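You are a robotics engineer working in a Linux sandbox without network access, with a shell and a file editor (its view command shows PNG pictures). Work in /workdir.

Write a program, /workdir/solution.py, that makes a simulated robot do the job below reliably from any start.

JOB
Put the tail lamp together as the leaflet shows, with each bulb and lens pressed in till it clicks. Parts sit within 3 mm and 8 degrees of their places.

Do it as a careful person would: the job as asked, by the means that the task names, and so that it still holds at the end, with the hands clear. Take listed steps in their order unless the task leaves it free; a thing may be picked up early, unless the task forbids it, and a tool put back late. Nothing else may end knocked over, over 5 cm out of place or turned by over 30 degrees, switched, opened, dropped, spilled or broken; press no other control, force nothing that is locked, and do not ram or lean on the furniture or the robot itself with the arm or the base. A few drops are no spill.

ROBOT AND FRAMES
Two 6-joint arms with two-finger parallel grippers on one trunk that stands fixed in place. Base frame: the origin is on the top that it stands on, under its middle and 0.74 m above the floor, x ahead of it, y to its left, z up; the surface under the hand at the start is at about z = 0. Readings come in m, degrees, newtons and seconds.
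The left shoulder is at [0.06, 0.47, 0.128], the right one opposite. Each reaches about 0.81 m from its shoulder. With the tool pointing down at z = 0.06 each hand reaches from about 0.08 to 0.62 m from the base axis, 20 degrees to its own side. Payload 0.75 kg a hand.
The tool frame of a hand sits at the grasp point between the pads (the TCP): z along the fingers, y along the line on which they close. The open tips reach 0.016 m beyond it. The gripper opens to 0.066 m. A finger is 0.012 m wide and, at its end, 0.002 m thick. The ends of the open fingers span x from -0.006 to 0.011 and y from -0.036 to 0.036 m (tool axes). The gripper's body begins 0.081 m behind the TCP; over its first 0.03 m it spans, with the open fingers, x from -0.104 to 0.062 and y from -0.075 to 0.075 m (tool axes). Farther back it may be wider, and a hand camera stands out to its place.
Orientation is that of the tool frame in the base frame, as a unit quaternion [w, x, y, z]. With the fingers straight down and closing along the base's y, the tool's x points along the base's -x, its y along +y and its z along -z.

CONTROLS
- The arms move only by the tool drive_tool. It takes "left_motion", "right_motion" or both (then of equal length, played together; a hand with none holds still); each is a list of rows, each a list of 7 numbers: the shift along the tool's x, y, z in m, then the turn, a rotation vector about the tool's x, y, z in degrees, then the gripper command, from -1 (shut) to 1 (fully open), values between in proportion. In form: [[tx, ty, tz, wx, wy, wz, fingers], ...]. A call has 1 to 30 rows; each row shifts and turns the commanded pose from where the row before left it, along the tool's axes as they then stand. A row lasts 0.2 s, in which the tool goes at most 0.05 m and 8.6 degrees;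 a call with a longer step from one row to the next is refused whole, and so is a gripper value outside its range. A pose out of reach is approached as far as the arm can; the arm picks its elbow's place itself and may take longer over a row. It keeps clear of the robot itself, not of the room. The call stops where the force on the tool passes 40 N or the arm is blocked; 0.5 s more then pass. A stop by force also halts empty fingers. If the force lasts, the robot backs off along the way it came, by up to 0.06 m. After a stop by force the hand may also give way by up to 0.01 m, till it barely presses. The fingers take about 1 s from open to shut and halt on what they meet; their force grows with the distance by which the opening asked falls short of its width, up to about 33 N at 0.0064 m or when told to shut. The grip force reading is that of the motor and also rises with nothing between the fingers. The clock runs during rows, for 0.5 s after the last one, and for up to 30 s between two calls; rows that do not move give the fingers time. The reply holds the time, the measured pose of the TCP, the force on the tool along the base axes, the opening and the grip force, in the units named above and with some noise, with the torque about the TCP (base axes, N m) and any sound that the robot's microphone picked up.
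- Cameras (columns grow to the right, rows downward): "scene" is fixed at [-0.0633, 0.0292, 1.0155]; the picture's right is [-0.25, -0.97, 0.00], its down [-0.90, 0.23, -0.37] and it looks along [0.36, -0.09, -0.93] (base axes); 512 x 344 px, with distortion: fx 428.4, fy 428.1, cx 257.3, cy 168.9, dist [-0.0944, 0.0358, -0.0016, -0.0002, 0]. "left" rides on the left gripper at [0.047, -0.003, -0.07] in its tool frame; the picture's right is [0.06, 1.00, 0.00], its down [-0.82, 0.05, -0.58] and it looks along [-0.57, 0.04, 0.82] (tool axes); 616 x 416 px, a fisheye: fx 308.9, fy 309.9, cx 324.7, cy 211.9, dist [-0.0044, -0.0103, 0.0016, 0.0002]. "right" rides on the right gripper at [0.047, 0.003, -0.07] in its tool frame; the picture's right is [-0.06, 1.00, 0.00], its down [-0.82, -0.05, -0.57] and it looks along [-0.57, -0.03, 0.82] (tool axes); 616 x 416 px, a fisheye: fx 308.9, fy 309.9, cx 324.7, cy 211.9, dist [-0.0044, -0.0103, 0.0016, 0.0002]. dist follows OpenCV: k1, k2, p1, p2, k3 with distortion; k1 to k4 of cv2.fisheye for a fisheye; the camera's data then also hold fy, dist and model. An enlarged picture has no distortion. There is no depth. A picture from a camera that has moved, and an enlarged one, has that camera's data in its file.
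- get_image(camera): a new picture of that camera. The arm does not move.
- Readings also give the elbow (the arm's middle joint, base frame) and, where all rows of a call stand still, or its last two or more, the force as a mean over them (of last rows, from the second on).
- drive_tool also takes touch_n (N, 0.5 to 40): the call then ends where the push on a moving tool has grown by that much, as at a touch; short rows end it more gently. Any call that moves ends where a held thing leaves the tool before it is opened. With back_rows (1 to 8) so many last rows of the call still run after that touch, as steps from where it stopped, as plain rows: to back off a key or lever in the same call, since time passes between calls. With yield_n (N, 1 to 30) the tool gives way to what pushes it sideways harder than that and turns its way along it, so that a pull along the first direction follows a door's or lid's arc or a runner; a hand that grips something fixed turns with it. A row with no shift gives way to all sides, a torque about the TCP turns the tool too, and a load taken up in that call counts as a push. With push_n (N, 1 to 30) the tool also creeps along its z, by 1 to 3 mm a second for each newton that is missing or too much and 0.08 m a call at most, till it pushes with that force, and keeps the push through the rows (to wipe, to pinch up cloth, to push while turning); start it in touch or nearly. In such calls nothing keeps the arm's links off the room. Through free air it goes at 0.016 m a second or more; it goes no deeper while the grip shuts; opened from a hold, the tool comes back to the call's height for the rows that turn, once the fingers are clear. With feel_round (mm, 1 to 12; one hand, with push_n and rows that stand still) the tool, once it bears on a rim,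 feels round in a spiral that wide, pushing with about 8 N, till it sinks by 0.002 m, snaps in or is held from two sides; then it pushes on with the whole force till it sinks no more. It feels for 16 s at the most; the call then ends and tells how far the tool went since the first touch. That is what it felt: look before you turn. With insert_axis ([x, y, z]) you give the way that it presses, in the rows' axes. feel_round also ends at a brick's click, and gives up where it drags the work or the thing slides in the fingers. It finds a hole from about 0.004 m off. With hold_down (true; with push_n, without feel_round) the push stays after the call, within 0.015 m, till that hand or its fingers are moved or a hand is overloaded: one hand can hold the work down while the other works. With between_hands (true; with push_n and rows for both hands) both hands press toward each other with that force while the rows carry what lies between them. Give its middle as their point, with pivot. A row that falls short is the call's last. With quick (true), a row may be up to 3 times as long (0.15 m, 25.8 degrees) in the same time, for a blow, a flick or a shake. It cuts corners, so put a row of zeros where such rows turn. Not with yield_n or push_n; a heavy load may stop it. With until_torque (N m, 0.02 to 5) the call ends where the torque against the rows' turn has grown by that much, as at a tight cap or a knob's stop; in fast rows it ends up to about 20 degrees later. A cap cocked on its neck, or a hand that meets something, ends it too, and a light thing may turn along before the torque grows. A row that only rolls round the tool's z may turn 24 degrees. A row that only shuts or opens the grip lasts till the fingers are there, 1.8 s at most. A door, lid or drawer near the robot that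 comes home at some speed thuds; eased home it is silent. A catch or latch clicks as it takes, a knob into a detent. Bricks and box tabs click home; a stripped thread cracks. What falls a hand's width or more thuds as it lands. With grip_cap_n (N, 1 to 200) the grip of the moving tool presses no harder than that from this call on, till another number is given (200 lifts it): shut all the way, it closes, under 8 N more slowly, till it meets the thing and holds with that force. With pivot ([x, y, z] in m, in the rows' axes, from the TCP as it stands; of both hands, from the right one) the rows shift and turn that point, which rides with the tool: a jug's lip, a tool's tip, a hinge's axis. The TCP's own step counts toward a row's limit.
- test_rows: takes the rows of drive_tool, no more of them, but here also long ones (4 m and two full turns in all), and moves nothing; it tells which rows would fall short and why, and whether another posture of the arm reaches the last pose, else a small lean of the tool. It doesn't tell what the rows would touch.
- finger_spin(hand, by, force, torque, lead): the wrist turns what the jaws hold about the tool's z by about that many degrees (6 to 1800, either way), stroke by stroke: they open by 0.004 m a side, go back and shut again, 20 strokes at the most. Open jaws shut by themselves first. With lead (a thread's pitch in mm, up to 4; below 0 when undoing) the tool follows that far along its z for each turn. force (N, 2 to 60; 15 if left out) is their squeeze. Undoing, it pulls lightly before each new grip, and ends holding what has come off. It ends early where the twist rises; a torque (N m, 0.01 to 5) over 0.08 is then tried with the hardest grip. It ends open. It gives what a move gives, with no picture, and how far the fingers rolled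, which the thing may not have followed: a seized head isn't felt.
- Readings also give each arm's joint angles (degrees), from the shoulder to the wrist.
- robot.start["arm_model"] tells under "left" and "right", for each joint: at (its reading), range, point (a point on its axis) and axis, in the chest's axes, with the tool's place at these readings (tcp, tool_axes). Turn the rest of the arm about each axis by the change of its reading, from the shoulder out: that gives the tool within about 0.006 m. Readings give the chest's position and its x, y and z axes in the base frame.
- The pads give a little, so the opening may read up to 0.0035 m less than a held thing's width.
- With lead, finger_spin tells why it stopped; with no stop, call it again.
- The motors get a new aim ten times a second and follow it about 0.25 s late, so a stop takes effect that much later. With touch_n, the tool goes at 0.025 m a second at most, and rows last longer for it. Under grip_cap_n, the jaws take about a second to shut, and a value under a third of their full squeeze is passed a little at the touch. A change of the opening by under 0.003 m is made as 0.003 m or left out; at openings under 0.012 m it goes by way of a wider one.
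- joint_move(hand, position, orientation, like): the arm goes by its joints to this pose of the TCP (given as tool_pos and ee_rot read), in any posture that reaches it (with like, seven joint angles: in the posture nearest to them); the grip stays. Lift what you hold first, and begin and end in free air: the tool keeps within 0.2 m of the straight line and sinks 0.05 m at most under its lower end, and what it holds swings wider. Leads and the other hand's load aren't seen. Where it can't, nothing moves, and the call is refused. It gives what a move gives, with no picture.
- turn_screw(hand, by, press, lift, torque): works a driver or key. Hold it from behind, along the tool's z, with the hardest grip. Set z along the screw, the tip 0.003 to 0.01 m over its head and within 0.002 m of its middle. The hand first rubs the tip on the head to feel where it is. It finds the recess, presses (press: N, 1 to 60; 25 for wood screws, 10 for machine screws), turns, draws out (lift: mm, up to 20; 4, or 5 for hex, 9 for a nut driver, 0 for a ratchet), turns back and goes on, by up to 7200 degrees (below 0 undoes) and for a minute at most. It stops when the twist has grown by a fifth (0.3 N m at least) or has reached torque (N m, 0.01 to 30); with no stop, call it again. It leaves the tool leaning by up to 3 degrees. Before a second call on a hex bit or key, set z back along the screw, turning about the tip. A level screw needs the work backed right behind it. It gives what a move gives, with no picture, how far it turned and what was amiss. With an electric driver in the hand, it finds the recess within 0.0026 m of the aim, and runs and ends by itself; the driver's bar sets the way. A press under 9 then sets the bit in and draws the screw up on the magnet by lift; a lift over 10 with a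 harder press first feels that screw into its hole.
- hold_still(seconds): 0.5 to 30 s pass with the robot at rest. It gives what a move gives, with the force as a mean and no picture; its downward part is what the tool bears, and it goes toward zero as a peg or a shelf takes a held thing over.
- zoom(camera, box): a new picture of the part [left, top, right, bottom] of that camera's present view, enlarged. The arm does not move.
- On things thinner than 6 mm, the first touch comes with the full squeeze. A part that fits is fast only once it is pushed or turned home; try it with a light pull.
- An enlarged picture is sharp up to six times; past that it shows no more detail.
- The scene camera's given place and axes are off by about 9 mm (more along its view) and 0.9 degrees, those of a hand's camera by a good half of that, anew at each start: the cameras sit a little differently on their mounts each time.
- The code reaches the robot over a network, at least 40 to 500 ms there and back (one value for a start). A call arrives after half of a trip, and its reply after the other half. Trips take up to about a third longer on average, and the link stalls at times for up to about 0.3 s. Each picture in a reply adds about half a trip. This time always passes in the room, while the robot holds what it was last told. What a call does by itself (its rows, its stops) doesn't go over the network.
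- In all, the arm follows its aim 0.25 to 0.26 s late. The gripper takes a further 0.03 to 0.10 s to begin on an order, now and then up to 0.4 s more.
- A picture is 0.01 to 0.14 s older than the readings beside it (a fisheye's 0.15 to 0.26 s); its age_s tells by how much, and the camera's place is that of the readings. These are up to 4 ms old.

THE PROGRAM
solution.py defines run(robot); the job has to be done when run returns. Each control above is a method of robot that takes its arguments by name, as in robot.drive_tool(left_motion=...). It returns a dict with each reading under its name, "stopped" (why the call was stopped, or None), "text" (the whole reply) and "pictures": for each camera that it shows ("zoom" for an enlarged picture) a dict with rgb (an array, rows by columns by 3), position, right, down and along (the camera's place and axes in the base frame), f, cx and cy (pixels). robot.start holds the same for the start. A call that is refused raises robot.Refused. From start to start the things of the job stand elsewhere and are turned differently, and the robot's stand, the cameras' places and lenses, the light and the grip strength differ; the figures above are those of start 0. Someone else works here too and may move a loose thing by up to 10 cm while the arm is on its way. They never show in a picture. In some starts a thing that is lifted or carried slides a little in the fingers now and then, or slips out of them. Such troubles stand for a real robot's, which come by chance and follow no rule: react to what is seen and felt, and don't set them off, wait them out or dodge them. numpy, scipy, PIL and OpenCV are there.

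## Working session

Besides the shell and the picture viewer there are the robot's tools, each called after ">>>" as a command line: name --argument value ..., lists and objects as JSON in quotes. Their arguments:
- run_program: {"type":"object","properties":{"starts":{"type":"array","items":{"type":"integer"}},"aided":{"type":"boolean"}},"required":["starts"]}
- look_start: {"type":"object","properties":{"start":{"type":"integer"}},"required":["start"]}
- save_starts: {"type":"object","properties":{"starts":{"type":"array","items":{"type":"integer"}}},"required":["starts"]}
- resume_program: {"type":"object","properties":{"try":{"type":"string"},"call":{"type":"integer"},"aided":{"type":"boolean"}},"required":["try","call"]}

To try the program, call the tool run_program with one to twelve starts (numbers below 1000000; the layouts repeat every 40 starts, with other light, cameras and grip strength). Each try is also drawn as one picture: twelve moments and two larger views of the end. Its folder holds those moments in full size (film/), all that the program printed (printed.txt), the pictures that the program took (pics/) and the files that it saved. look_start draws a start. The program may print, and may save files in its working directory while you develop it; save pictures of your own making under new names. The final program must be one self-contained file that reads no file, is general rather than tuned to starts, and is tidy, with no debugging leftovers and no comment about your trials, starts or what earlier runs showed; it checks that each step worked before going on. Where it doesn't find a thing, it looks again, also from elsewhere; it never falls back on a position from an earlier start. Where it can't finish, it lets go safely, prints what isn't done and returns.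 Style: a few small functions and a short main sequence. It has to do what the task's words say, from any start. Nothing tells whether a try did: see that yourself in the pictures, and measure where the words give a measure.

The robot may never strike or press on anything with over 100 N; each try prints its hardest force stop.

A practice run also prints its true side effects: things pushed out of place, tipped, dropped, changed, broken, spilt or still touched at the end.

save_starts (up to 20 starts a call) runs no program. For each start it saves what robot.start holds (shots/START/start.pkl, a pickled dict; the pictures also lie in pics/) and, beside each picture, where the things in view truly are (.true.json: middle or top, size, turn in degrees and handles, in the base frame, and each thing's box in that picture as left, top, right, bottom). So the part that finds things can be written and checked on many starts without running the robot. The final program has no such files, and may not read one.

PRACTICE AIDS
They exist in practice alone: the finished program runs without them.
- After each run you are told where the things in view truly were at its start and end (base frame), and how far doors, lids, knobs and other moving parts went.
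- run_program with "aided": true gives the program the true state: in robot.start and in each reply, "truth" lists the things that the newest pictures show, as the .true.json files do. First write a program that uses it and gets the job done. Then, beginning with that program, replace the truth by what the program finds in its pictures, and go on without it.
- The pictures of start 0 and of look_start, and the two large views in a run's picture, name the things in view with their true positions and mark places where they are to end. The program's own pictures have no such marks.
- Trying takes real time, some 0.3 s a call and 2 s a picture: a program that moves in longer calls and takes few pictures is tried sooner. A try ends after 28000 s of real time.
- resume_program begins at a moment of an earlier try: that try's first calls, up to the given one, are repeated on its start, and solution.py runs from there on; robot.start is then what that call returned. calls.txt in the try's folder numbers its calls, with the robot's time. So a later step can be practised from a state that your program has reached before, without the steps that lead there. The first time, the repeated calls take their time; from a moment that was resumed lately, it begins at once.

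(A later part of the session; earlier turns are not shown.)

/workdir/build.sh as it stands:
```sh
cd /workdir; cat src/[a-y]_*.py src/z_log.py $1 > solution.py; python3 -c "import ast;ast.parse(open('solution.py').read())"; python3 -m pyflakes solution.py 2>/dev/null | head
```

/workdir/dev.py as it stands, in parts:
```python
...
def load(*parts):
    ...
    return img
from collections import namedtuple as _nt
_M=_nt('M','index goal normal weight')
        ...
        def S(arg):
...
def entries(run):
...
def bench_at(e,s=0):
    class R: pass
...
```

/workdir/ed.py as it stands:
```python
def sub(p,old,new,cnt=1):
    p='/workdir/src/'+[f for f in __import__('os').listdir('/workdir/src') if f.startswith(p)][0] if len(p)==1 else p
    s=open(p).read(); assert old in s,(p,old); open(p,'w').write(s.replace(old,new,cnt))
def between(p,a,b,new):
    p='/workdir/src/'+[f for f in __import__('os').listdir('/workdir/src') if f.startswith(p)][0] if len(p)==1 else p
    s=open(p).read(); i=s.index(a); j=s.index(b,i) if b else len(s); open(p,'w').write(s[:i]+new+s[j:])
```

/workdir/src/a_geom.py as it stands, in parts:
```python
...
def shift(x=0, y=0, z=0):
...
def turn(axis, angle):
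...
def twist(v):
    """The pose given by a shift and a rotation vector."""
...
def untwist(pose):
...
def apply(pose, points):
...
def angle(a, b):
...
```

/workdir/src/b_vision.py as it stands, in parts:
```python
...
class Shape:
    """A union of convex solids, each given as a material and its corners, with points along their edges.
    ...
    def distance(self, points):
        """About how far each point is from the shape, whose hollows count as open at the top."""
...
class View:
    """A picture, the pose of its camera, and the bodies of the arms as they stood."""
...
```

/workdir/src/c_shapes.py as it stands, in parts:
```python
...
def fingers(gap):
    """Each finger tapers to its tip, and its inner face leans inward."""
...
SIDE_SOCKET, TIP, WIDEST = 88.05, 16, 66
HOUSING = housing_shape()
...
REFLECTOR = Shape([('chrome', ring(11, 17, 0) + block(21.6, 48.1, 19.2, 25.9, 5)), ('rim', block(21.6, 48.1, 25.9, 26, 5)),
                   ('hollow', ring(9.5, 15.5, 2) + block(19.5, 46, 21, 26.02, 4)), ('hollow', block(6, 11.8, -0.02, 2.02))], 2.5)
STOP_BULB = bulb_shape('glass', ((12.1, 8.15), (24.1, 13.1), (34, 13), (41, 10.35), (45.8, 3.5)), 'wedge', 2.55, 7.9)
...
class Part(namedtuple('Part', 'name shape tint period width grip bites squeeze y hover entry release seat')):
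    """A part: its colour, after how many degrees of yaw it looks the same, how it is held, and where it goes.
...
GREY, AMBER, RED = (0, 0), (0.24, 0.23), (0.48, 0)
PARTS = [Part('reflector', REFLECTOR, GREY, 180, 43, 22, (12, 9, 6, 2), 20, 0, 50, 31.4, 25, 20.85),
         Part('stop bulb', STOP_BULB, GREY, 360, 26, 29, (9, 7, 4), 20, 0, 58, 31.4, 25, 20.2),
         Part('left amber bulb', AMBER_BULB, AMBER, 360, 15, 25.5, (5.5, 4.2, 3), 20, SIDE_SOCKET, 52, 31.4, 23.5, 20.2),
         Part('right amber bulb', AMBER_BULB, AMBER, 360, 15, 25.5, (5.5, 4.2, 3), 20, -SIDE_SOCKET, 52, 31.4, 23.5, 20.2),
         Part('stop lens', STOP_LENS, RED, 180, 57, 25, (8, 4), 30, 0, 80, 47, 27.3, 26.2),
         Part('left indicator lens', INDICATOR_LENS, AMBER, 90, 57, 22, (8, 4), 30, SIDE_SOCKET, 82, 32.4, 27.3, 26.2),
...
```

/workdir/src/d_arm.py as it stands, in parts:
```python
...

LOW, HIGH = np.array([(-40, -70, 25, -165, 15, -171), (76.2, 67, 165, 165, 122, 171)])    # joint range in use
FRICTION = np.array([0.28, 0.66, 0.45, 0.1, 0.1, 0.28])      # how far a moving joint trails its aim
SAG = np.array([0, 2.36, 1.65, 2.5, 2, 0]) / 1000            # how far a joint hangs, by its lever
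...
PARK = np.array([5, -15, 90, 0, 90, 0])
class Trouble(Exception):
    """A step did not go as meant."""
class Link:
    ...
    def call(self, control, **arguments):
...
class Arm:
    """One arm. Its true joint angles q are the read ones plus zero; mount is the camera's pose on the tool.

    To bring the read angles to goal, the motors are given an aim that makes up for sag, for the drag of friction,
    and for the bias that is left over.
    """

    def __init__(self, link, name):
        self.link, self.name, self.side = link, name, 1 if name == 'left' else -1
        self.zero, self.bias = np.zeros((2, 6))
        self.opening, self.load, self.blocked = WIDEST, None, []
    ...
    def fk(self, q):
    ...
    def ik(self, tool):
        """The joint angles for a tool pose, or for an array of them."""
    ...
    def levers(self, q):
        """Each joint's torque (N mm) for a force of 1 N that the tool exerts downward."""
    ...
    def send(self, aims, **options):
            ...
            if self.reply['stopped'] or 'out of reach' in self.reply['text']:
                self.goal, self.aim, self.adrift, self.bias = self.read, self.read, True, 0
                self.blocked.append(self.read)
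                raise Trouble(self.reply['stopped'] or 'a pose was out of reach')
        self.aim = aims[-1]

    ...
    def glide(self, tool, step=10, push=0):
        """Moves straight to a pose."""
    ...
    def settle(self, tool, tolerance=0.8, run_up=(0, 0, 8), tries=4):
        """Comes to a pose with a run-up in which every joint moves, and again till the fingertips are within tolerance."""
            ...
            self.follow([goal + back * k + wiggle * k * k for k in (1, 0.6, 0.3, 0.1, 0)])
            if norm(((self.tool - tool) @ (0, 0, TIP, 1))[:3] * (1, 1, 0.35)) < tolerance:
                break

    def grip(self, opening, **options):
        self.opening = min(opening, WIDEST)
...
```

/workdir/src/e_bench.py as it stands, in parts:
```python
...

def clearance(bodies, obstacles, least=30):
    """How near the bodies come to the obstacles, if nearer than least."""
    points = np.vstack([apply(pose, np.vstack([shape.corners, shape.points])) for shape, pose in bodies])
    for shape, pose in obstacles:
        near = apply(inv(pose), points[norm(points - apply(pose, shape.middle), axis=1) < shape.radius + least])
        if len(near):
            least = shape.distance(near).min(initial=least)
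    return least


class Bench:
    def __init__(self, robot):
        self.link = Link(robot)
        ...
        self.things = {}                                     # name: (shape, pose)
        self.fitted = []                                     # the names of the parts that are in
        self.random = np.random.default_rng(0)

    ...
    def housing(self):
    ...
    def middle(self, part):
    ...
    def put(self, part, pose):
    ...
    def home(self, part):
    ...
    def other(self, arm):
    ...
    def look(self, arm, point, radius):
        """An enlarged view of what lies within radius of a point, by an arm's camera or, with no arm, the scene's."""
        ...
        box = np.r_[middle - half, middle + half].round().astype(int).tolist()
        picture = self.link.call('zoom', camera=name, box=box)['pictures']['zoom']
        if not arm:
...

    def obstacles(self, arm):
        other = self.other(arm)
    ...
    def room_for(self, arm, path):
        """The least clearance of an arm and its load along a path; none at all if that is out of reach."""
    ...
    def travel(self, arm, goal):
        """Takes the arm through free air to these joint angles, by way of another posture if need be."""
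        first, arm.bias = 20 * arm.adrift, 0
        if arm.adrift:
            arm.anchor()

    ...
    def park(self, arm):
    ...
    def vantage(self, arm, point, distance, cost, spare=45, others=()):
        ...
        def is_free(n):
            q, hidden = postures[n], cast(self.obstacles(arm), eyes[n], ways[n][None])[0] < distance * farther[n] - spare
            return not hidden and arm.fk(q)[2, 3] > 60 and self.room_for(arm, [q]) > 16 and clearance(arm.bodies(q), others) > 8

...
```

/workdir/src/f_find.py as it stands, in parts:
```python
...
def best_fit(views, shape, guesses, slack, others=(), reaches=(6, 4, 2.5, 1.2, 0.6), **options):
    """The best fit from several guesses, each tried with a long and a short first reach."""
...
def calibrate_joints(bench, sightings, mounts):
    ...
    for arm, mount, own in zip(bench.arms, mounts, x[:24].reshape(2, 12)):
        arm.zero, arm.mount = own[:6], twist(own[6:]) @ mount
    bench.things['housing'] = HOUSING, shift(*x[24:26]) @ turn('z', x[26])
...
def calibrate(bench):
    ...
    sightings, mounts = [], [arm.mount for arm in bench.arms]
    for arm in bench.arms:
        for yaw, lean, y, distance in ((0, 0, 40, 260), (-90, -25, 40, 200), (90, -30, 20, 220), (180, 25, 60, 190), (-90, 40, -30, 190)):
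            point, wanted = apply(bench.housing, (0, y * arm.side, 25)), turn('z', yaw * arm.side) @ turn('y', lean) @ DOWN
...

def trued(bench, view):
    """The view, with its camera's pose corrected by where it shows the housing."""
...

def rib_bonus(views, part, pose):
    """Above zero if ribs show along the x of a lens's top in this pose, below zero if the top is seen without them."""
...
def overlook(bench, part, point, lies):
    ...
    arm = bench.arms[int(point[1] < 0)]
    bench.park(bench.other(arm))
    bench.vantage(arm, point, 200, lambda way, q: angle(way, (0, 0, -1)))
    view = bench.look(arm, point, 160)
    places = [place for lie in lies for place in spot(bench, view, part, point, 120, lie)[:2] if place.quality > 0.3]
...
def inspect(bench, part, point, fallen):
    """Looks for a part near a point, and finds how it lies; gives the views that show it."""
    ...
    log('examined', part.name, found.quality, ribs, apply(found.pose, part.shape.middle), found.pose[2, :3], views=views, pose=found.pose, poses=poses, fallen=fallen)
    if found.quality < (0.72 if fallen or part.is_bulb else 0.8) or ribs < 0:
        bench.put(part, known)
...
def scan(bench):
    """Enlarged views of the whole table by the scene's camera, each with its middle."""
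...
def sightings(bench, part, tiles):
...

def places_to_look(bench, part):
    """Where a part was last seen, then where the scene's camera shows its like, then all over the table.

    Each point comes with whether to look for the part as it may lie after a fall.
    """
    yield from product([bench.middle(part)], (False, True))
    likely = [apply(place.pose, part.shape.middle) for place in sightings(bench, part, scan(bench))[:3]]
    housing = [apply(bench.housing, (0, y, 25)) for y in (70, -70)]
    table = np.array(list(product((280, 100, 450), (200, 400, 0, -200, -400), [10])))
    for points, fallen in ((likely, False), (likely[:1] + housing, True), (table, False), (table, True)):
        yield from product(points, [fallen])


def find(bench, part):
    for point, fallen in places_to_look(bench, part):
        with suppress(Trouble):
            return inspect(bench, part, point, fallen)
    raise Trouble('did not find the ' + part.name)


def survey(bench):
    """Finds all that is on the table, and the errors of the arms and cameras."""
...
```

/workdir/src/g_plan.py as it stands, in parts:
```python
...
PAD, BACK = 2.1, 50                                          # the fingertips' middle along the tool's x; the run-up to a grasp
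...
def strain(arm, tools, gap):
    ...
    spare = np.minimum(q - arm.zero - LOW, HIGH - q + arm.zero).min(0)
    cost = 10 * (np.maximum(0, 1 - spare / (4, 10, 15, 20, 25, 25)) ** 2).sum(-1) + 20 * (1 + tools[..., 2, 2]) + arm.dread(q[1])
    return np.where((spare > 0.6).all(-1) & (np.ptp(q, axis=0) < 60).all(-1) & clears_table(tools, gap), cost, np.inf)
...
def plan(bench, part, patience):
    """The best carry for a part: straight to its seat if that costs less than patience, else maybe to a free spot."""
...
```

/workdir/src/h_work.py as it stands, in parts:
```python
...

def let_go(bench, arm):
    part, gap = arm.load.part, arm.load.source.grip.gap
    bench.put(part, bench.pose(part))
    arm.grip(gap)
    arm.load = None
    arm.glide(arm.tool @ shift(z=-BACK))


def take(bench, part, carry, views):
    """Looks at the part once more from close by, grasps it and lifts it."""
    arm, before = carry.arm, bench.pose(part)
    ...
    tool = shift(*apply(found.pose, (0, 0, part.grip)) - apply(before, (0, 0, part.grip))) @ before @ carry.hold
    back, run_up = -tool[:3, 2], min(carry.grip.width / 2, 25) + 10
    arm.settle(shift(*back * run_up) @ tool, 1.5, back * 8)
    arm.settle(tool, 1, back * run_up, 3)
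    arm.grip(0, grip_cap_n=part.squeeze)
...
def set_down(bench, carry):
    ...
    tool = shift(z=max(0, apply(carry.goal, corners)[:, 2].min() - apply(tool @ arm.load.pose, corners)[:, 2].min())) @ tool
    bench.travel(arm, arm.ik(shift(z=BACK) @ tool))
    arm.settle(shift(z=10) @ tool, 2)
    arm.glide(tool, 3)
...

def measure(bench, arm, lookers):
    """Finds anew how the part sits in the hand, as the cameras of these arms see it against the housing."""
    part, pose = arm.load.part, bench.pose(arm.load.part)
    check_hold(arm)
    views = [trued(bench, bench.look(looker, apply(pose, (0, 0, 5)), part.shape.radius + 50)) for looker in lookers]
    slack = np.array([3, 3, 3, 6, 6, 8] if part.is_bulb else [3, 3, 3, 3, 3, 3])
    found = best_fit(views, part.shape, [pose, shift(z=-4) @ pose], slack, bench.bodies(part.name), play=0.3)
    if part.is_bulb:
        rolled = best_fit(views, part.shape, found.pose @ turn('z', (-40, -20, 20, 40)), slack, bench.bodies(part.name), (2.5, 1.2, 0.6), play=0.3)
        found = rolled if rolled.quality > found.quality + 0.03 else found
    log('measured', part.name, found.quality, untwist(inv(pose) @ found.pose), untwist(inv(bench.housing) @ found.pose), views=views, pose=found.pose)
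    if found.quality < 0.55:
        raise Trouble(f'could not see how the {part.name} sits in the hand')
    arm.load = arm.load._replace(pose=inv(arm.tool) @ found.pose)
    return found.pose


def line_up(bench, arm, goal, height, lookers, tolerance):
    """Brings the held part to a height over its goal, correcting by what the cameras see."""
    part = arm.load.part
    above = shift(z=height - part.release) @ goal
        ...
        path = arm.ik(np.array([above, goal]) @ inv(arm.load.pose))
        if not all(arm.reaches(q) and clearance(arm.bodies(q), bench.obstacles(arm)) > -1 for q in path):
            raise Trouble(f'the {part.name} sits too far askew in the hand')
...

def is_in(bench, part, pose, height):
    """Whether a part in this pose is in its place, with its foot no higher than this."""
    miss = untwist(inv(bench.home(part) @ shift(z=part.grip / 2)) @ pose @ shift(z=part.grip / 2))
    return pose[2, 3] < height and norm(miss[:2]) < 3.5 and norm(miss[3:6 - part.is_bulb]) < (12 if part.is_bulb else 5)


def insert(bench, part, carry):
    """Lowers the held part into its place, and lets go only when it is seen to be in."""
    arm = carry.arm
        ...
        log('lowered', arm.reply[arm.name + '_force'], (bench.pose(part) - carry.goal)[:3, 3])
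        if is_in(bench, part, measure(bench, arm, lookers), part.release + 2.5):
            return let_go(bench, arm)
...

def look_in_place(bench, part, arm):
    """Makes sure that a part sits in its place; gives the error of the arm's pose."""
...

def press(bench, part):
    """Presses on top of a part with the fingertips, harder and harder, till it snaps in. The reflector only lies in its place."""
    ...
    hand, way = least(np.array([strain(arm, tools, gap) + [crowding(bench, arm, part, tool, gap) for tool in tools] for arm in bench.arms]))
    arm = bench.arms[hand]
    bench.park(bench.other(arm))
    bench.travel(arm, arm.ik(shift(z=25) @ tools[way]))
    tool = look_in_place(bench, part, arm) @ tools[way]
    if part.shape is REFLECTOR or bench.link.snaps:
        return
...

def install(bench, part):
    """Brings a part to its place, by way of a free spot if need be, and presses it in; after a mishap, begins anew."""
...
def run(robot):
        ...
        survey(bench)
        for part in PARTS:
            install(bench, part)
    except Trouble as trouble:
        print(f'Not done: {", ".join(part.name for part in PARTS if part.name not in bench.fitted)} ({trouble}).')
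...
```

```bash
cd /workdir && python3 t49.py 028_start19 786 796 | cut -c1-220; python3 t49.py 028_start19 412 426| cut -c1-240;  python3 t49.py 028_start20 540 550| cut -c1-240; python3 t49.py 028_start5 359 363| cut -c1-240
```

```text
786 ('left', 0) read [ 72.2  39.9  64.    9.   56.6 -25.2] aim [ 71.5  38.9  63.8   9.2  56.1 -25.1] F [-4.2, 15.0, -0.1] tcp [ 215. -116.   60.] {'housing': np.float64(10.6), 'right indicator lens': np.float64(4.2)}
788 ('left', 0) read [ 72.4  38.5  57.4   8.2  64.5 -23.6] aim [ 71.6  35.6  57.5   8.5  63.8 -23.6] F [0.7, -0.6, -4.9] tcp [ 213. -119.  108.] {}
789 ('left', 0) read [ 74.2  45.   42.5   3.8  80.4 -19.1] aim [ 73.3  43.7  42.9   3.9  79.8 -19.1] F [-4.6, 19.2, -4.4] tcp [ 205. -118.  115.] {'right indicator lens': np.float64(-8.0)}
790 ('right', 0) read [  29.4    8.9  127.6   68.1   63.7 -107.5] aim [  29.7    8.8  127.7   68.8   63.6 -108.2] F [2.5, -0.1, 4.0] tcp [ 246. -173.   75.] {}
793 ('left', 0) read [ 74.3  45.7  41.3   3.7  81.4 -19.6] aim [ 72.9  43.1  42.2   4.   80.6 -20. ] F [4.6, -20.5, 2.1] tcp [ 205. -118.  113.] {'right indicator lens': np.float64(-1.7)}
794 ('left', 0) read [ 73.5  45.8  40.9   4.   81.7 -19.6] aim [ 72.3  42.8  42.8   4.1  80.3 -20. ] F [2.4, -11.4, 1.9] tcp [ 212. -117.  115.] {'right indicator lens': np.float64(-6.5)}
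795 ('left', 0) read [ 73.5  45.7  42.5   3.8  80.4 -19.7] aim [ 72.2  42.5  43.6   4.   79.8 -20.1] F [7.1, -23.6, 1.0] tcp [ 212. -116.  108.] {'right indicator lens': np.float64(-1.1)}
796 ('left', 0) read [ 73.3  45.1  42.7   3.8  80.5 -19.8] aim [ 72.   42.2  43.6   4.   80.  -20. ] F [5.8, -21.9, 2.5] tcp [ 214. -115.  112.] {'right indicator lens': np.float64(-1.7)}
412 ('left', 0) read [  56.6    9.9  142.8  145.9   51.3 -166.2] aim [  56.1    9.8  143.2  146.5   52.4 -166.9] F [1.3, -0.6, 4.8] tcp [218.  73.  84.] {'left amber bulb': np.float64(-4.7)}
413 ('left', 0) read [  57.1   10.   143.   146.1   51.4 -166.2] aim [  56.3    9.8  143.4  146.7   52.6 -167. ] F [-0.3, -1.6, 4.7] tcp [214.  72.  83.] {'left amber bulb': np.float64(-0.9)}
416 ('left', 0) read [  57.4    1.5  141.3  139.7   44.  -157.7] aim [  57.2    0.   141.1  140.6   44.3 -158.1] F [-1.0, 0.1, -7.2] tcp [212.  69. 126.] {}
417 ('left', 0) read [ 60.9  12.6 107.2  -2.9  83.1  -5.7] aim [ 60.7  12.1 106.8  -2.9  82.8  -5.5] F [-3.6, 9.5, 0.2] tcp [218. 197.  69.] {}
418 ('left', 0) read [ 61.1  16.7 110.   -3.2  76.2  -5.4] aim [ 60.1  16.3 110.5  -3.   75.7  -5.2] F [-0.7, 1.7, 5.0] tcp [218. 197.  29.] {}
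419 ('left', 0) read [ 60.9  16.5 110.1  -2.8  76.   -5.3] aim [ 59.7  16.1 110.6  -2.8  75.4  -5.3] F [-1.2, -0.6, 3.9] tcp [218. 196.  30.] {}
420 ('left', 0) read [ 60.4  16.4 110.3  -2.8  75.7  -5.5] aim [ 59.5  16.  110.8  -2.8  75.3  -5.4] F [-2.6, 0.3, 5.2] tcp [220. 198.  29.] {}
421 ('left', 0) read [ 60.3  17.4 110.9  -2.9  73.8  -5.4] aim [ 59.5  17.2 111.3  -2.9  73.6  -5.3] F [-1.0, 1.5, 6.6] tcp [221. 198.  20.] {'room': np.float64(4.0)}
423 ('left', 0) read [ 59.4  17.4 105.4  -3.1  84.5  -5.1] aim [ 60.2  13.5 103.2  -2.6  83.1  -5.8] F [-1.7, 10.8, -22.1] tcp [226. 201.  50.] {}
425 ('right', 0) read [ 58.5  24.9  79.6  33.8  61.5 -71.9] aim [ 60.8  23.3  77.9  34.8  61.4 -72. ] F [2.3, -9.2, -6.0] tcp [249.  25. 123.] {}
426 ('right', 0) read [  3.2 -16.1  90.3   5.8  89.8  -3.3] aim [  3.1 -16.8  90.1   5.8  89.6  -3. ] F [6.9, 0.3, 4.9] tcp [ 377. -444.  322.] {}
540 ('right', 0) read [53.9 30.9 76.2 -7.4 54.2 27.5] aim [53.7 28.9 74.9 -7.5 54.5 27.2] F [0.2, 1.6, -6.3] tcp [405. -37.  77.] {}
541 ('right', 0) read [ 63.5  55.8  23.   10.9  81.7 -27.9] aim [ 63.8  54.1  24.6  11.1  80.2 -28.6] F [-6.7, -13.7, -2.1] tcp [313. 117. 117.] {}
542 ('left', 0) read [ 23.4  30.6  92.4  49.   85.9 -99.8] aim [  23.7   29.9   91.7   49.3   86.1 -100. ] F [-6.0, 2.9, 2.7] tcp [361. 174.  73.] {}
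545 ('left', 0) read [ 23.4  26.7  90.9  49.   89.6 -95.9] aim [ 23.4  25.2  89.5  49.3  90.1 -95.2] F [0.0, -0.3, -5.7] tcp [360. 174. 111.] {}
546 ('right', 0) read [  70.1   48.8   41.7   21.7   93.1 -105.1] aim [  70.3   46.8   41.2   22.    93.5 -105.4] F [7.0, 20.1, 0.3] tcp [180.  69.  89.] {}
547 ('right', 0) read [  70.1   49.6   47.    21.6   87.1 -107.2] aim [  69.8   48.9   47.3   21.9   86.8 -107.7] F [0.6, 2.3, 4.6] tcp [181.  70.  53.] {'left indicator lens': np.float64(11.9)}
548 ('right', 0) read [  69.9   49.5   47.5   22.2   86.4 -107.6] aim [  69.8   49.4   48.4   21.9   85.3 -108.2] F [3.3, 8.0, 14.7] tcp [181.  71.  52.] {'left indicator lens': np.float64(11.0)}
550 ('right', 0) read [  68.3   50.8   38.    21.6   94.7 -105.8] aim [  68.    50.    37.4   21.9   95.1 -105.9] F [-8.1, -19.8, -2.0] tcp [199.  70.  88.] {}
361 ('right', 0) read [ 62.6  41.3  56.6   2.2  75.3 -29.1] aim [ 62.3  40.   55.8   2.4  75.7 -29.2] F [5.6, 12.1, 0.5] tcp [321.  26.  73.] {'stop lens': np.float64(-0.6), 'reflector': np.float64(9.7)}
362 ('right', 0) read [ 62.6  40.2  55.6   2.2  76.3 -29.1] aim [ 62.3  39.6  55.6   2.3  75.9 -29.1] F [0.0, 0.3, 2.6] tcp [322.  27.  89.] {'stop lens': np.float64(-1.4)}
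363 ('right', 0) read [ 62.7  40.4  55.9   2.1  76.  -28.9] aim [ 62.4  39.8  55.9   2.1  75.5 -28.9] F [0.9, 3.2, 4.0] tcp [322.  27.  86.] {'stop lens': np.float64(-1.6)}
```

```bash
cd /workdir && cat > t51.py <<'E'
from mlib import *
for run in sorted(glob.glob(f'runs/{sys.argv[1]}_*')):
    L=entries(run[5:]); b=bench_at([e for e in L if e['tag'][0]=='surveyed'][0],3)
    for a in b.arms:
        M=[e for e in L if e['tag'][0]=='moved' and e['tag'][1]==a.name]
        far=[e for p,e in zip(M,M[1:]) if e['tag'][2]==0 and e['goal'][2]>0 and a.fk(e['goal'])[2,3]>55]
        big=np.array([abs(e['goal']-p['goal'])>2 for p,e in zip(M,M[1:]) if e['tag'][2]==0 and e['goal'][2]>0 and a.fk(e['goal'])[2,3]>55])
        D=np.array([e['drag'] for e in far]); Y=np.array([e['aim']-e['read']+SAG*a.levers(e['goal'])+(FRICTION*e['drag'] if len(sys.argv)>2 else 0) for e in far])
        F=[];S=[];R=[]
        for j in range(6):
            k=big[:,j]; X=np.c_[D[k,j],np.ones(k.sum())]; c=np.linalg.lstsq(X,Y[k,j],rcond=None)[0]; F.append(c[0]);S.append(c[1]);R.append(np.std(Y[k,j]-X@c))
        print(run[9:],a.name[0],'F',np.array(F),'off',np.array(S),'res',np.array(R))
E
python3 t51.py 028
```

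```text
start13 l F [ 0.3   0.56  0.33  0.17 -0.01  0.34] off [ 0.16 -0.2   0.34  0.04 -0.01  0.12] res [0.33 0.41 0.59 0.42 0.33 0.46]
start13 r F [0.36 0.59 0.38 0.07 0.13 0.13] off [-0.    0.03  0.02  0.06  0.    0.07] res [0.27 0.3  0.32 0.22 0.25 0.36]
start14 l F [0.2  0.59 0.44 0.1  0.1  0.27] off [-0.16  0.14 -0.04 -0.07  0.   -0.11] res [0.23 0.29 0.38 0.24 0.27 0.34]
start14 r F [0.24 0.57 0.39 0.03 0.14 0.21] off [-0.13  0.18 -0.09 -0.15  0.02  0.13] res [0.14 0.24 0.35 0.45 0.23 0.41]
start15 l F [0.34 0.52 0.36 0.14 0.06 0.23] off [-0.18 -0.05  0.38  0.24 -0.23 -0.22] res [0.25 0.25 0.4  0.4  0.3  0.47]
start15 r F [0.24 0.51 0.45 0.04 0.09 0.15] off [ 0.08  0.16 -0.45 -0.18  0.33  0.34] res [0.17 0.25 0.29 0.43 0.31 0.47]
start16 l F [0.29 0.52 0.42 0.12 0.07 0.43] off [-0.19  0.16 -0.16  0.01  0.11 -0.07] res [0.31 0.25 0.36 0.31 0.3  0.48]
start16 r F [0.16 0.65 0.41 0.12 0.1  0.31] off [-0.06 -0.02  0.11 -0.02 -0.05 -0.04] res [0.23 0.3  0.41 0.18 0.27 0.3 ]
start17 l F [0.19 0.5  0.45 0.12 0.13 0.36] off [ 0.1   0.07 -0.19  0.01  0.04  0.06] res [0.21 0.28 0.35 0.21 0.33 0.32]
start17 r F [0.15 0.56 0.51 0.09 0.09 0.31] off [-0.03  0.18 -0.04 -0.    0.02  0.01] res [0.15 0.31 0.25 0.22 0.2  0.29]
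start19 l F [0.34 0.5  0.34 0.14 0.   0.41] off [-0.65  0.   -0.01  0.16  0.03 -0.13] res [0.51 0.62 1.03 0.29 0.63 0.37]
start19 r F [0.14 0.54 0.44 0.18 0.13 0.34] off [ 0.02  0.41 -0.2   0.05 -0.13 -0.07] res [0.3  0.34 0.42 0.3  0.28 0.38]
start20 l F [0.22 0.58 0.47 0.19 0.1  0.38] off [ 0.18  0.12 -0.13 -0.08 -0.03  0.22] res [0.24 0.35 0.53 0.27 0.34 0.33]
start20 r F [0.18 0.5  0.39 0.05 0.15 0.34] off [-0.12  0.12 -0.04  0.04  0.03 -0.14] res [0.22 0.46 0.62 0.33 0.39 0.38]
start21 l F [0.28 0.5  0.46 0.15 0.03 0.36] off [-0.24  0.24  0.08  0.21 -0.16 -0.41] res [0.24 0.28 0.29 0.35 0.34 0.46]
start21 r F [0.2  0.54 0.49 0.07 0.1  0.2 ] off [-0.03  0.12 -0.21  0.07  0.21 -0.05] res [0.15 0.3  0.33 0.2  0.29 0.26]
start22 l F [0.31 0.56 0.55 0.17 0.11 0.38] off [-0.14  0.18  0.15  0.14 -0.24 -0.12] res [0.19 0.24 0.34 0.35 0.22 0.36]
start22 r F [0.25 0.5  0.48 0.12 0.11 0.27] off [-0.03  0.2  -0.16  0.08 -0.02  0.03] res [0.21 0.17 0.21 0.26 0.2  0.36]
start5 l F [0.23 0.55 0.51 0.16 0.17 0.29] off [ 0.01  0.29 -0.63 -0.12  0.25  0.05] res [0.14 0.36 0.5  0.18 0.3  0.27]
start5 r F [0.25 0.64 0.55 0.01 0.1  0.26] off [-0.06  0.17 -0.1   0.09  0.02 -0.02] res [0.19 0.21 0.37 0.3  0.3  0.29]
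start7 l F [0.22 0.53 0.45 0.14 0.08 0.31] off [-0.19  0.12  0.14 -0.07 -0.12  0.01] res [0.3  0.33 0.55 0.25 0.34 0.33]
start7 r F [0.27 0.52 0.64 0.17 0.18 0.36] off [ 0.04  0.12 -0.07  0.05 -0.01 -0.07] res [0.2  0.35 0.52 0.35 0.24 0.39]
start8 l F [0.29 0.49 0.56 0.12 0.12 0.37] off [-0.13 -0.13  0.3   0.11 -0.02 -0.14] res [0.33 0.41 0.57 0.26 0.26 0.43]
start8 r F [0.24 0.55 0.51 0.11 0.1  0.33] off [-0.    0.46 -0.08  0.02 -0.26 -0.03] res [0.16 0.24 0.25 0.18 0.24 0.23]
```

```bash
cd /workdir && cat > t52.py <<'E'
from mlib import *
run=sys.argv[1]; L=entries(run); b=bench_at([e for e in L if e['tag'][0]=='surveyed'][0],3); a=b.arms[sys.argv[2]=='right']
M=[e for e in L if e['tag'][0]=='moved' and e['tag'][1]==a.name]
for p,e in zip(M,M[1:]):
    if abs(e['goal']-p['goal']).max()>30:
        pred=e['aim']+SAG*a.levers(e['goal'])-FRICTION*e['drag']
        print(e['line'],(e['read']-pred).round(1),untwist(a.fk(e['read'])@inv(a.fk(pred)))[3:].round(1),(a.fk(e['read'])-a.fk(pred))[:3,3].round(),'park' if abs(e['goal']+a.zero-PARK).max()<1 else '')
E
python3 t52.py 028_start19 left | grep park; grep -c . runs/028_start19/calls.txt; grep told runs/028_start19/log.txt | grep -v "snap\|thud" | cut -c1-200 | head
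```

```text
20 moved [-0.2 -0.3 -0.5 -0.1  0.4  0. ] [ 0.  -0.3  0.2] [-1.  1.  4.] park
37 moved [ 0.1  0.3 -0.7 -0.2  0.7  0.1] [0.2 0.2 0. ] [-0. -0.  2.] park
179 moved [ 1.1 -0.2  0.2 -0.5 -0.4  1.1] [ 0.2 -0.4  0. ] [-0. -4. -0.] park
324 moved [ 0.6 -1.   0.5 -0.5 -0.2  0.3] [ 0.4 -0.7 -0.2] [-4. -1.  2.] park
460 moved [ 1.4 -0.6 -0.3 -0.5  0.2  0.6] [ 0.3 -0.7 -0.7] [-3. -5.  5.] park
526 moved [ 1.1 -0.7 -0.  -0.4  0.3  0.4] [ 0.3 -0.5 -0.6] [-4. -4.  4.] park
574 moved [ 1.1 -1.   0.3 -0.4  0.1  0.3] [ 0.3 -0.6 -0.7] [-5. -4.  3.] park
640 moved [ 0.5 -0.9  0.5 -0.2 -0.  -0.1] [ 0.2 -0.5 -0.6] [-4. -2.  2.] park
705 moved [ 0.9 -0.4 -0.3 -0.2  0.2  0.4] [ 0.1 -0.5 -0.5] [-2. -4.  4.] park
752 moved [ 1.5 -0.6 -0.  -0.3  0.1  0.7] [ 0.1 -0.5 -0.7] [-3. -7.  3.] park
1268 moved [-0.2 -1.6  1.1  0.7 -0.6 -1.2] [-0.5 -1.  -1.1] [-6. -1.  3.] park
1283
767 1595s told drive_tool ['stops so far: 1, the hardest at 41 N', 'stopped in row 2 (right hand): the force on the tool passed its limit at 41 N (the readings are from after the stop); the commanded 
768 1597s told drive_tool ['stops so far: 1, the hardest at 41 N']
769 1598s told drive_tool ['stops so far: 1, the hardest at 41 N']
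770 1600s told joint_move ['stops so far: 1, the hardest at 41 N']
771 1602s told drive_tool ['stops so far: 1, the hardest at 41 N']
773 1604s told drive_tool ['stops so far: 1, the hardest at 41 N']
776 1614s told drive_tool ['stops so far: 1, the hardest at 41 N']
778 1623s told drive_tool ['stops so far: 1, the hardest at 41 N']
779 1628s told drive_tool ['stops so far: 1, the hardest at 41 N']
780 1629s told drive_tool ['stops so far: 1, the hardest at 41 N']
```

```bash
cd /workdir && python3 - <<'E'
from ed import *
sub('c',"Part('stop bulb', STOP_BULB, GREY, 360, 26, 29,","Part('stop bulb', STOP_BULB, GREY, 360, 26, 32,")
sub('d',"(-40, -70, 25, -165, 15, -171)","(-40, -70, 25, -165, 10, -171)")
sub('g',"(4, 10, 15, 20, 25, 25)","(4, 10, 15, 20, 30, 25)")
sub('d','''    """One arm. Its true joint angles q are the read ones plus zero; mount is the camera's pose on the tool.

    To bring the read angles to goal, the motors are given an aim that makes up for sag, for the drag of friction,
    and for the bias that is left over.
''','''    """One arm. Its true joint angles q are the read ones plus zero, which may depart from usual_zero in one posture.

    To bring the read angles to goal, the motors are given an aim that makes up for sag, for the drag of friction,
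    and for the bias that is left over. Mount is the camera's pose on the tool.
''')
sub('d','self.zero, self.bias = np.zeros((2, 6))','self.zero, self.usual_zero, self.bias = np.zeros((3, 6))')
between('d',"            if norm(((self.tool - tool)","    def grip(",'''            miss = ((self.tool - tool) @ (0, 0, TIP, 1))[:3]
            if norm(miss * (1, 1, 0.35)) < tolerance:
                break
            if norm(miss) > 12:
                self.give_up('something is in the way')

    def give_up(self, why):
        self.goal, self.aim, self.adrift, self.bias = self.read, self.read, True, 0
        self.blocked.append(self.read)
        raise Trouble(why)

''')
between('d',"                self.goal, self.aim, self.adrift, self.bias = self.read, self.read, True, 0\n                self.blocked","        self.aim = aims[-1]","""                self.give_up(self.reply['stopped'] or 'a pose was out of reach')
""")
between('e','def clearance','class Bench','''def clearance(bodies, obstacles, least=30):
    """How near the bodies come to the obstacles, if nearer than least."""
    edges = np.vstack([apply(pose, np.vstack([shape.corners, shape.points])) for shape, pose in bodies])
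    corners = np.vstack([apply(pose, shape.corners) for shape, pose in obstacles])
    for points, (shape, pose) in (*product([edges], obstacles), *product([corners], bodies)):
        near = apply(inv(pose), points[norm(points - apply(pose, shape.middle), axis=1) < shape.radius + least])
        if len(near):
            least = shape.distance(near).min(initial=least)
    return least


''')
sub('e',"        self.fitted = []                                     # the names of the parts that are in\n","        self.handled, self.fitted = set(), set()             # the names of the parts that were gripped, and that are in\n")
between('e',"        picture = self.link.call('zoom'","    def obstacles",'''        return View(self.link.call('zoom', camera=name, box=box)['pictures']['zoom'], whole.pose, self.screens(arm))

    def screens(self, arm):
        """The bodies of the arms that may hide things from an arm's camera, or from the scene's."""
        bodies = [body for other in self.arms if other is not arm for body in other.bodies(other.q)]
        return bodies + ([(Shape(fingers(arm.gap), 99), arm.tool)] if arm else [])

''')
sub('e','''        first, arm.bias = 20 * arm.adrift, 0
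        if arm.adrift:
''','''        first, arm.zero, arm.bias = 20 * arm.adrift, arm.usual_zero, 0
        if arm.adrift or arm.tool[2, 3] > 150:
''')
sub('e',"self.room_for(arm, [q]) > 16 and clearance(arm.bodies(q), others) > 8","clearance(arm.bodies(q), [*self.obstacles(arm), *others]) > 16")
sub('f',"arm.zero, arm.mount = own[:6], twist(own[6:]) @ mount","arm.zero, arm.usual_zero, arm.mount = own[:6], own[:6], twist(own[6:]) @ mount")
between('f','def trued','def rib_bonus','''def true_up(bench, arm, view):
    """Corrects an arm's pose, and that of a view by its camera, by where the view shows the housing; tells if it does."""
    guesses = [shift(*view.pose[:3, :2] @ off) @ bench.housing for off in ((0, 0), (4, 0), (-4, 0), (0, 4), (0, -4))]
    found = best_fit([view], HOUSING, guesses, np.array([2.5, 2.5, 2.5, 0.6, 0.6, 0.6]), bench.bodies('housing'),
                     (4, 2.5, 2.5, 1.2, 0.6), axes=shift(*apply(view.pose, (0, 0, 80))))
    log('trued', found.quality, untwist(inv(bench.housing) @ found.pose), view=view, pose=found.pose)
    if found.quality > 0.5:
        arm.zero = arm.ik(bench.housing @ inv(found.pose) @ arm.tool) - arm.read
        view.pose, view.arms = arm.tool @ arm.mount, bench.screens(arm)
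    return found.quality > 0.5


''')
sub('f',"    if found.quality < (0.72 if fallen or part.is_bulb else 0.8) or ribs < 0:","""    is_rack = clearance([(part.shape, found.pose)], [bench.things['rack']]) < -3
    if found.quality < (0.72 if fallen or part.is_bulb else 0.8) or ribs < 0 or is_rack:""")
between('f','def places_to_look','def survey','''def places_to_look(bench, part):
    """Where a part was last seen, then where the scene's camera shows its like, then the housing and all the table."""
    yield bench.middle(part)
    yield from (apply(place.pose, part.shape.middle) for place in sightings(bench, part, scan(bench))[:3])
    yield from (apply(bench.housing, (0, y, 25)) for y in (70, -70))
    yield from np.array(list(product((280, 100, 450), (400, -400, 200, -200, 0), [10])))


def find(bench, part):
    """Finds a part. One that was never gripped is looked for everywhere as it rests before it is as it may have fallen."""
    for ways in [(False, True)] if part.name in bench.handled else [(False,), (True,)]:
        for point in places_to_look(bench, part):
            for fallen in ways:
                with suppress(Trouble):
                    return inspect(bench, part, point, fallen)
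    raise Trouble('did not find the ' + part.name)


''')
between('h','def let_go','def take','''def let_go(bench, arm):
    """Opens the fingers and draws them back; on a bulb they open only a little, lest they wedge in the reflector."""
    part, grip = arm.load.part, arm.load.source.grip
    bench.put(part, bench.pose(part))
    arm.grip(grip.width + 4.5 if part.is_bulb else grip.gap)
    arm.load = None
    arm.glide(arm.tool @ shift(z=-BACK))


''')
sub('h',"    back, run_up = -tool[:3, 2], min(carry.grip.width / 2, 25) + 10\n","    back, run_up = -tool[:3, 2], min(carry.grip.width / 2, 25) + 10\n    bench.handled.add(part.name)\n")
sub('h',"    bench.travel(arm, arm.ik(shift(z=BACK) @ tool))\n    arm.settle(shift(z=10)","    bench.park(bench.other(arm))\n    bench.travel(arm, arm.ik(shift(z=BACK) @ tool))\n    arm.settle(shift(z=10)")
between('h','def measure','def line_up','''def measure(bench, arm, lookers):
    """Finds anew how the part sits in the hand, as the cameras of these arms see it against the housing."""
    part = arm.load.part
    check_hold(arm)
    views = [bench.look(looker, apply(bench.pose(part), (0, 0, 5)), part.shape.radius + 50) for looker in lookers]
    trued = [true_up(bench, looker, view) for looker, view in zip(lookers, views)]
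    views, play = views if trued[0] or not trued[-1] else views[::-1], 0.3 if all(trued) else 1.5
    pose, others, slack = bench.pose(part), bench.bodies(part.name), np.array([3, 3, 3, 6, 6, 8] if part.is_bulb else [3] * 6)
    found = best_fit(views, part.shape, [pose, shift(z=-4) @ pose], slack, others, play=play)
    if part.is_bulb:
        rolled = best_fit(views, part.shape, found.pose @ turn('z', (-40, -20, 20, 40)), slack, others, (2.5, 1.2, 0.6), play=play)
        found = rolled if rolled.quality > found.quality + 0.03 else found
    log('measured', part.name, found.quality, untwist(inv(pose) @ found.pose), untwist(inv(bench.housing) @ found.pose), views=views, pose=found.pose)
    if found.quality < 0.55:
        raise Trouble(f'could not see how the {part.name} sits in the hand')
    arm.load = arm.load._replace(pose=inv(arm.tool) @ found.pose)
    return found.pose


''')
sub('h',"bench.obstacles(arm)) > -1 for q in path","bench.obstacles(arm)) > -3 for q in path")
between('h','def is_in','def insert','''def is_in(bench, part, pose, height):
    """Whether a part in this pose is in its place, with no corner of its foot higher than this."""
    miss = untwist(inv(bench.home(part) @ shift(z=part.grip / 2)) @ pose @ shift(z=part.grip / 2))
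    foot = apply(pose, part.shape.corners[part.shape.corners[:, 2] == 0])
    return foot[:, 2].max() < height and norm(miss[:2]) < 3.5 and norm(miss[3:6 - part.is_bulb]) < (12 if part.is_bulb else 5)


''')
sub('h',"part.release + 2.5)","part.release + 3)")
between('h','def look_in_place','def press','''def check_place(bench, part, arm):
    bench.put(part, bench.home(part))
    view = bench.look(arm, bench.middle(part), part.shape.radius + 50)
    true_up(bench, arm, view)
    found = best_fit([view], part.shape, [bench.pose(part)], np.array([1, 1, 2, 2, 2, 2]), bench.bodies(part.name))
    log('in place', part.name, found.quality, untwist(inv(bench.pose(part)) @ found.pose), views=[view], pose=found.pose)
    if found.quality < (0.72 if part.shape is REFLECTOR else 0.58) or not is_in(bench, part, found.pose, part.seat + 4.5):
        raise Trouble(f'the {part.name} is not in its place')


''')
sub('h','''    arm = bench.arms[hand]
    bench.park(bench.other(arm))
    bench.travel(arm, arm.ik(shift(z=25) @ tools[way]))
    tool = look_in_place(bench, part, arm) @ tools[way]
''','''    arm, tool = bench.arms[hand], tools[way]
    bench.park(bench.other(arm))
    bench.travel(arm, arm.ik(shift(z=25) @ tool))
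    check_place(bench, part, arm)
''')
sub('h',"    for arm in bench.arms:\n        if arm.load and arm.gap","    for arm in sorted(bench.arms, key=lambda arm: bool(arm.load)):\n        if arm.load and arm.gap")
between('h','def install','def run','''def advance(bench, part, patience):
    """Brings a part to its place and presses it in, or else lays it on a free spot from which that is easier."""
    free_hands(bench)
    views = find(bench, part)
    if not is_in(bench, part, bench.pose(part), part.seat + 4.5):
        carry = plan(bench, part, patience)
        log('plan', part.name, carry.arm.name, carry.is_seat, carry.cost, carry.grip.width, round(angle((bench.pose(part) @ carry.hold)[:3, 2], (0, 0, -1))), round(angle((carry.goal @ carry.hold)[:3, 2], (0, 0, -1))), carry.goal[:3, 3])
        take(bench, part, carry, views)
        if not carry.is_seat:
            return set_down(bench, carry)
        insert(bench, part, carry)
    press(bench, part)
    bench.link.snaps = 0
    bench.fitted.add(part.name)


def assemble(bench):
    """Fits the parts in their order. After a mishap the step begins anew, and a reflector that is still loose is checked again."""
    attempts = Counter()
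    while part := next((part for part in PARTS if part.name not in bench.fitted), None):
        attempts[part.name] += 1
        if attempts[part.name] > 12:
            raise Trouble(f'could not put the {part.name} in')
        try:
            advance(bench, part, 15 + 15 * attempts[part.name])
        except Trouble as trouble:
            log('TROUBLE', part.name, trouble)
            if bench.fitted == {'reflector'} and not bench.link.snaps:
                bench.fitted.clear()


''')
sub('h','''        for part in PARTS:
            install(bench, part)
''','''        assemble(bench)
''')
sub('a','from collections import namedtuple','from collections import Counter, namedtuple')
E
grep -n "def vantage" -A22 src/e_bench.py | tail -14
```

```text
115-        postures = arm.ik(shift(*(eyes - tools[:, :3, :3] @ arm.mount[:3, 3]).T) @ tools)
116-        costs = abs(side) / 4 + 40 * farther + abs(postures - arm.q).max(1) / 20
117-        costs = {n: costs[n] + cost(ways[n], q) for n, q in enumerate(postures) if arm.reaches(q, 1.5) and ways[n, 2] < -0.3}
118-
119-        def is_free(n):
120-            q, hidden = postures[n], cast(self.obstacles(arm), eyes[n], ways[n][None])[0] < distance * farther[n] - spare
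121-            return not hidden and arm.fk(q)[2, 3] > 60 and clearance(arm.bodies(q), [*self.obstacles(arm), *others]) > 16
122-
123-        for _ in range(3):
124-            with suppress(Trouble, StopIteration):
125-                best = next(filter(is_free, sorted(costs, key=lambda n: costs[n] + arm.dread(postures[n]))))
126-                del costs[best]
127-                return self.travel(arm, postures[best])
128-        raise Trouble('found no free view')
```

```bash
cd /workdir && python3 - <<'E'
from ed import *
between('h','def advance','def run','''def advance(bench, part, patience):
    """Brings a part to its place and presses it in, or else lays it on a free spot from which that is easier."""
    free_hands(bench)
    views = find(bench, part)
    if not is_in(bench, part, bench.pose(part), part.seat + 4.5):
        carry = plan(bench, part, patience)
        log('plan', part.name, carry.arm.name, carry.is_seat, carry.cost, carry.grip.width, round(angle((bench.pose(part) @ carry.hold)[:3, 2], (0, 0, -1))), round(angle((carry.goal @ carry.hold)[:3, 2], (0, 0, -1))), carry.goal[:3, 3])
        take(bench, part, carry, views)
        if not carry.is_seat:
            return set_down(bench, carry)
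        insert(bench, part, carry)
    press(bench, part)
    bench.link.snaps = 0
    bench.fitted.add(part.name)


def install(bench, part):
    """Fits a part; after a mishap, begins anew."""
    for attempt in range(12):
        try:
            advance(bench, part, 30 + 15 * attempt)
        except Trouble as trouble:
            log('TROUBLE', part.name, trouble)
        if part.name in bench.fitted:
            return
    raise Trouble(f'could not put the {part.name} in')


''')
sub('h','''        assemble(bench)
''','''        for part in PARTS:
            install(bench, part)
''')
sub('a','from collections import Counter, namedtuple','from collections import namedtuple')
E
sh build.sh
```

```text
(no output)
```

>>> run_program --starts '[20]' --aided true

```text
start 20: the program ran to its end; ended at 1360 s after 579 calls; force stops 0; side effects: none; picture: runs/032_start20/film.png
truly, at the start (base frame, m): lamp reflector middle [0.33, 0.226, 0.013], turned 157.0 degrees; stop bulb middle [0.397, 0.335, 0.013], turned -76.0 degrees; amber bulb middle [0.355, 0.133, 0.018], turned 101.0 degrees; amber bulb middle [0.388, 0.069, 0.008], turned -47.0 degrees; stop lens middle [0.255, -0.348, 0.023], turned -77.0 degrees; indicator lens middle [0.215, -0.107, 0.02], turned 72.0 degrees; indicator lens middle [0.409, -0.034, 0.02], turned 29.0 degrees; leaflet middle [0.574, -0.031, 0.133], turned -89.0 degrees
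truly, at the end (base frame, m): lamp reflector middle [0.315, 0.031, 0.033], turned 90.0 degrees; stop bulb middle [0.315, 0.03, 0.043], turned 90.0 degrees; amber bulb middle [0.315, 0.118, 0.039], turned 91.0 degrees; amber bulb middle [0.315, -0.058, 0.039], turned -89.0 degrees; stop lens middle [0.315, 0.03, 0.049], turned 90.0 degrees; indicator lens middle [0.315, -0.058, 0.046], turned 90.0 degrees; indicator lens middle [0.315, 0.118, 0.046], turned 90.0 degrees
```

```bash
cd /workdir; python3 sm.py 032; python3 t43.py 032
```

```text
20 1353s | r:lS2....v. | sb:lS19....v..v.....v....v. P20 | lab:lr38 lS17....v. P16 | rab:lr29 rS20......v. P16 | sl:rS0...v..v. P24 | lil:rS12 [473 left indicator lens found no free way] lS0....v. P24 | ril:rS0...v. P20
reflector watcher>.6 5 lat [0.5  0.55 0.58] z [0.48 0.66 0.71] yaw [0.09 0.15 0.16] own q [0.89 0.9 ] q [0.89 0.9 ]
stop bulb watcher>.6 16 lat [0.39 0.57 0.63] z [0.17 0.41 0.42] yaw [ 7.71 13.63 13.89] own q [0.8  0.83] q [0.85 0.87]
amber bulb watcher>.6 12 lat [0.49 0.72 0.78] z [0.6  0.9  1.04] yaw [1.47 6.54 9.06] own q [0.73 0.77] q [0.79 0.82]
stop lens watcher<.6 6 lat [1.22 2.9  4.32] z [0.41 0.85 1.12] yaw [0.16 0.18 0.2 ] own q [0.66 0.68] q [0.81 0.84]
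indicator lens watcher>.6 9 lat [0.56 1.11 1.31] z [0.45 0.94 1.14] yaw [0.39 0.86 0.93] own q [0.65 0.79] q [0.8  0.85]
```

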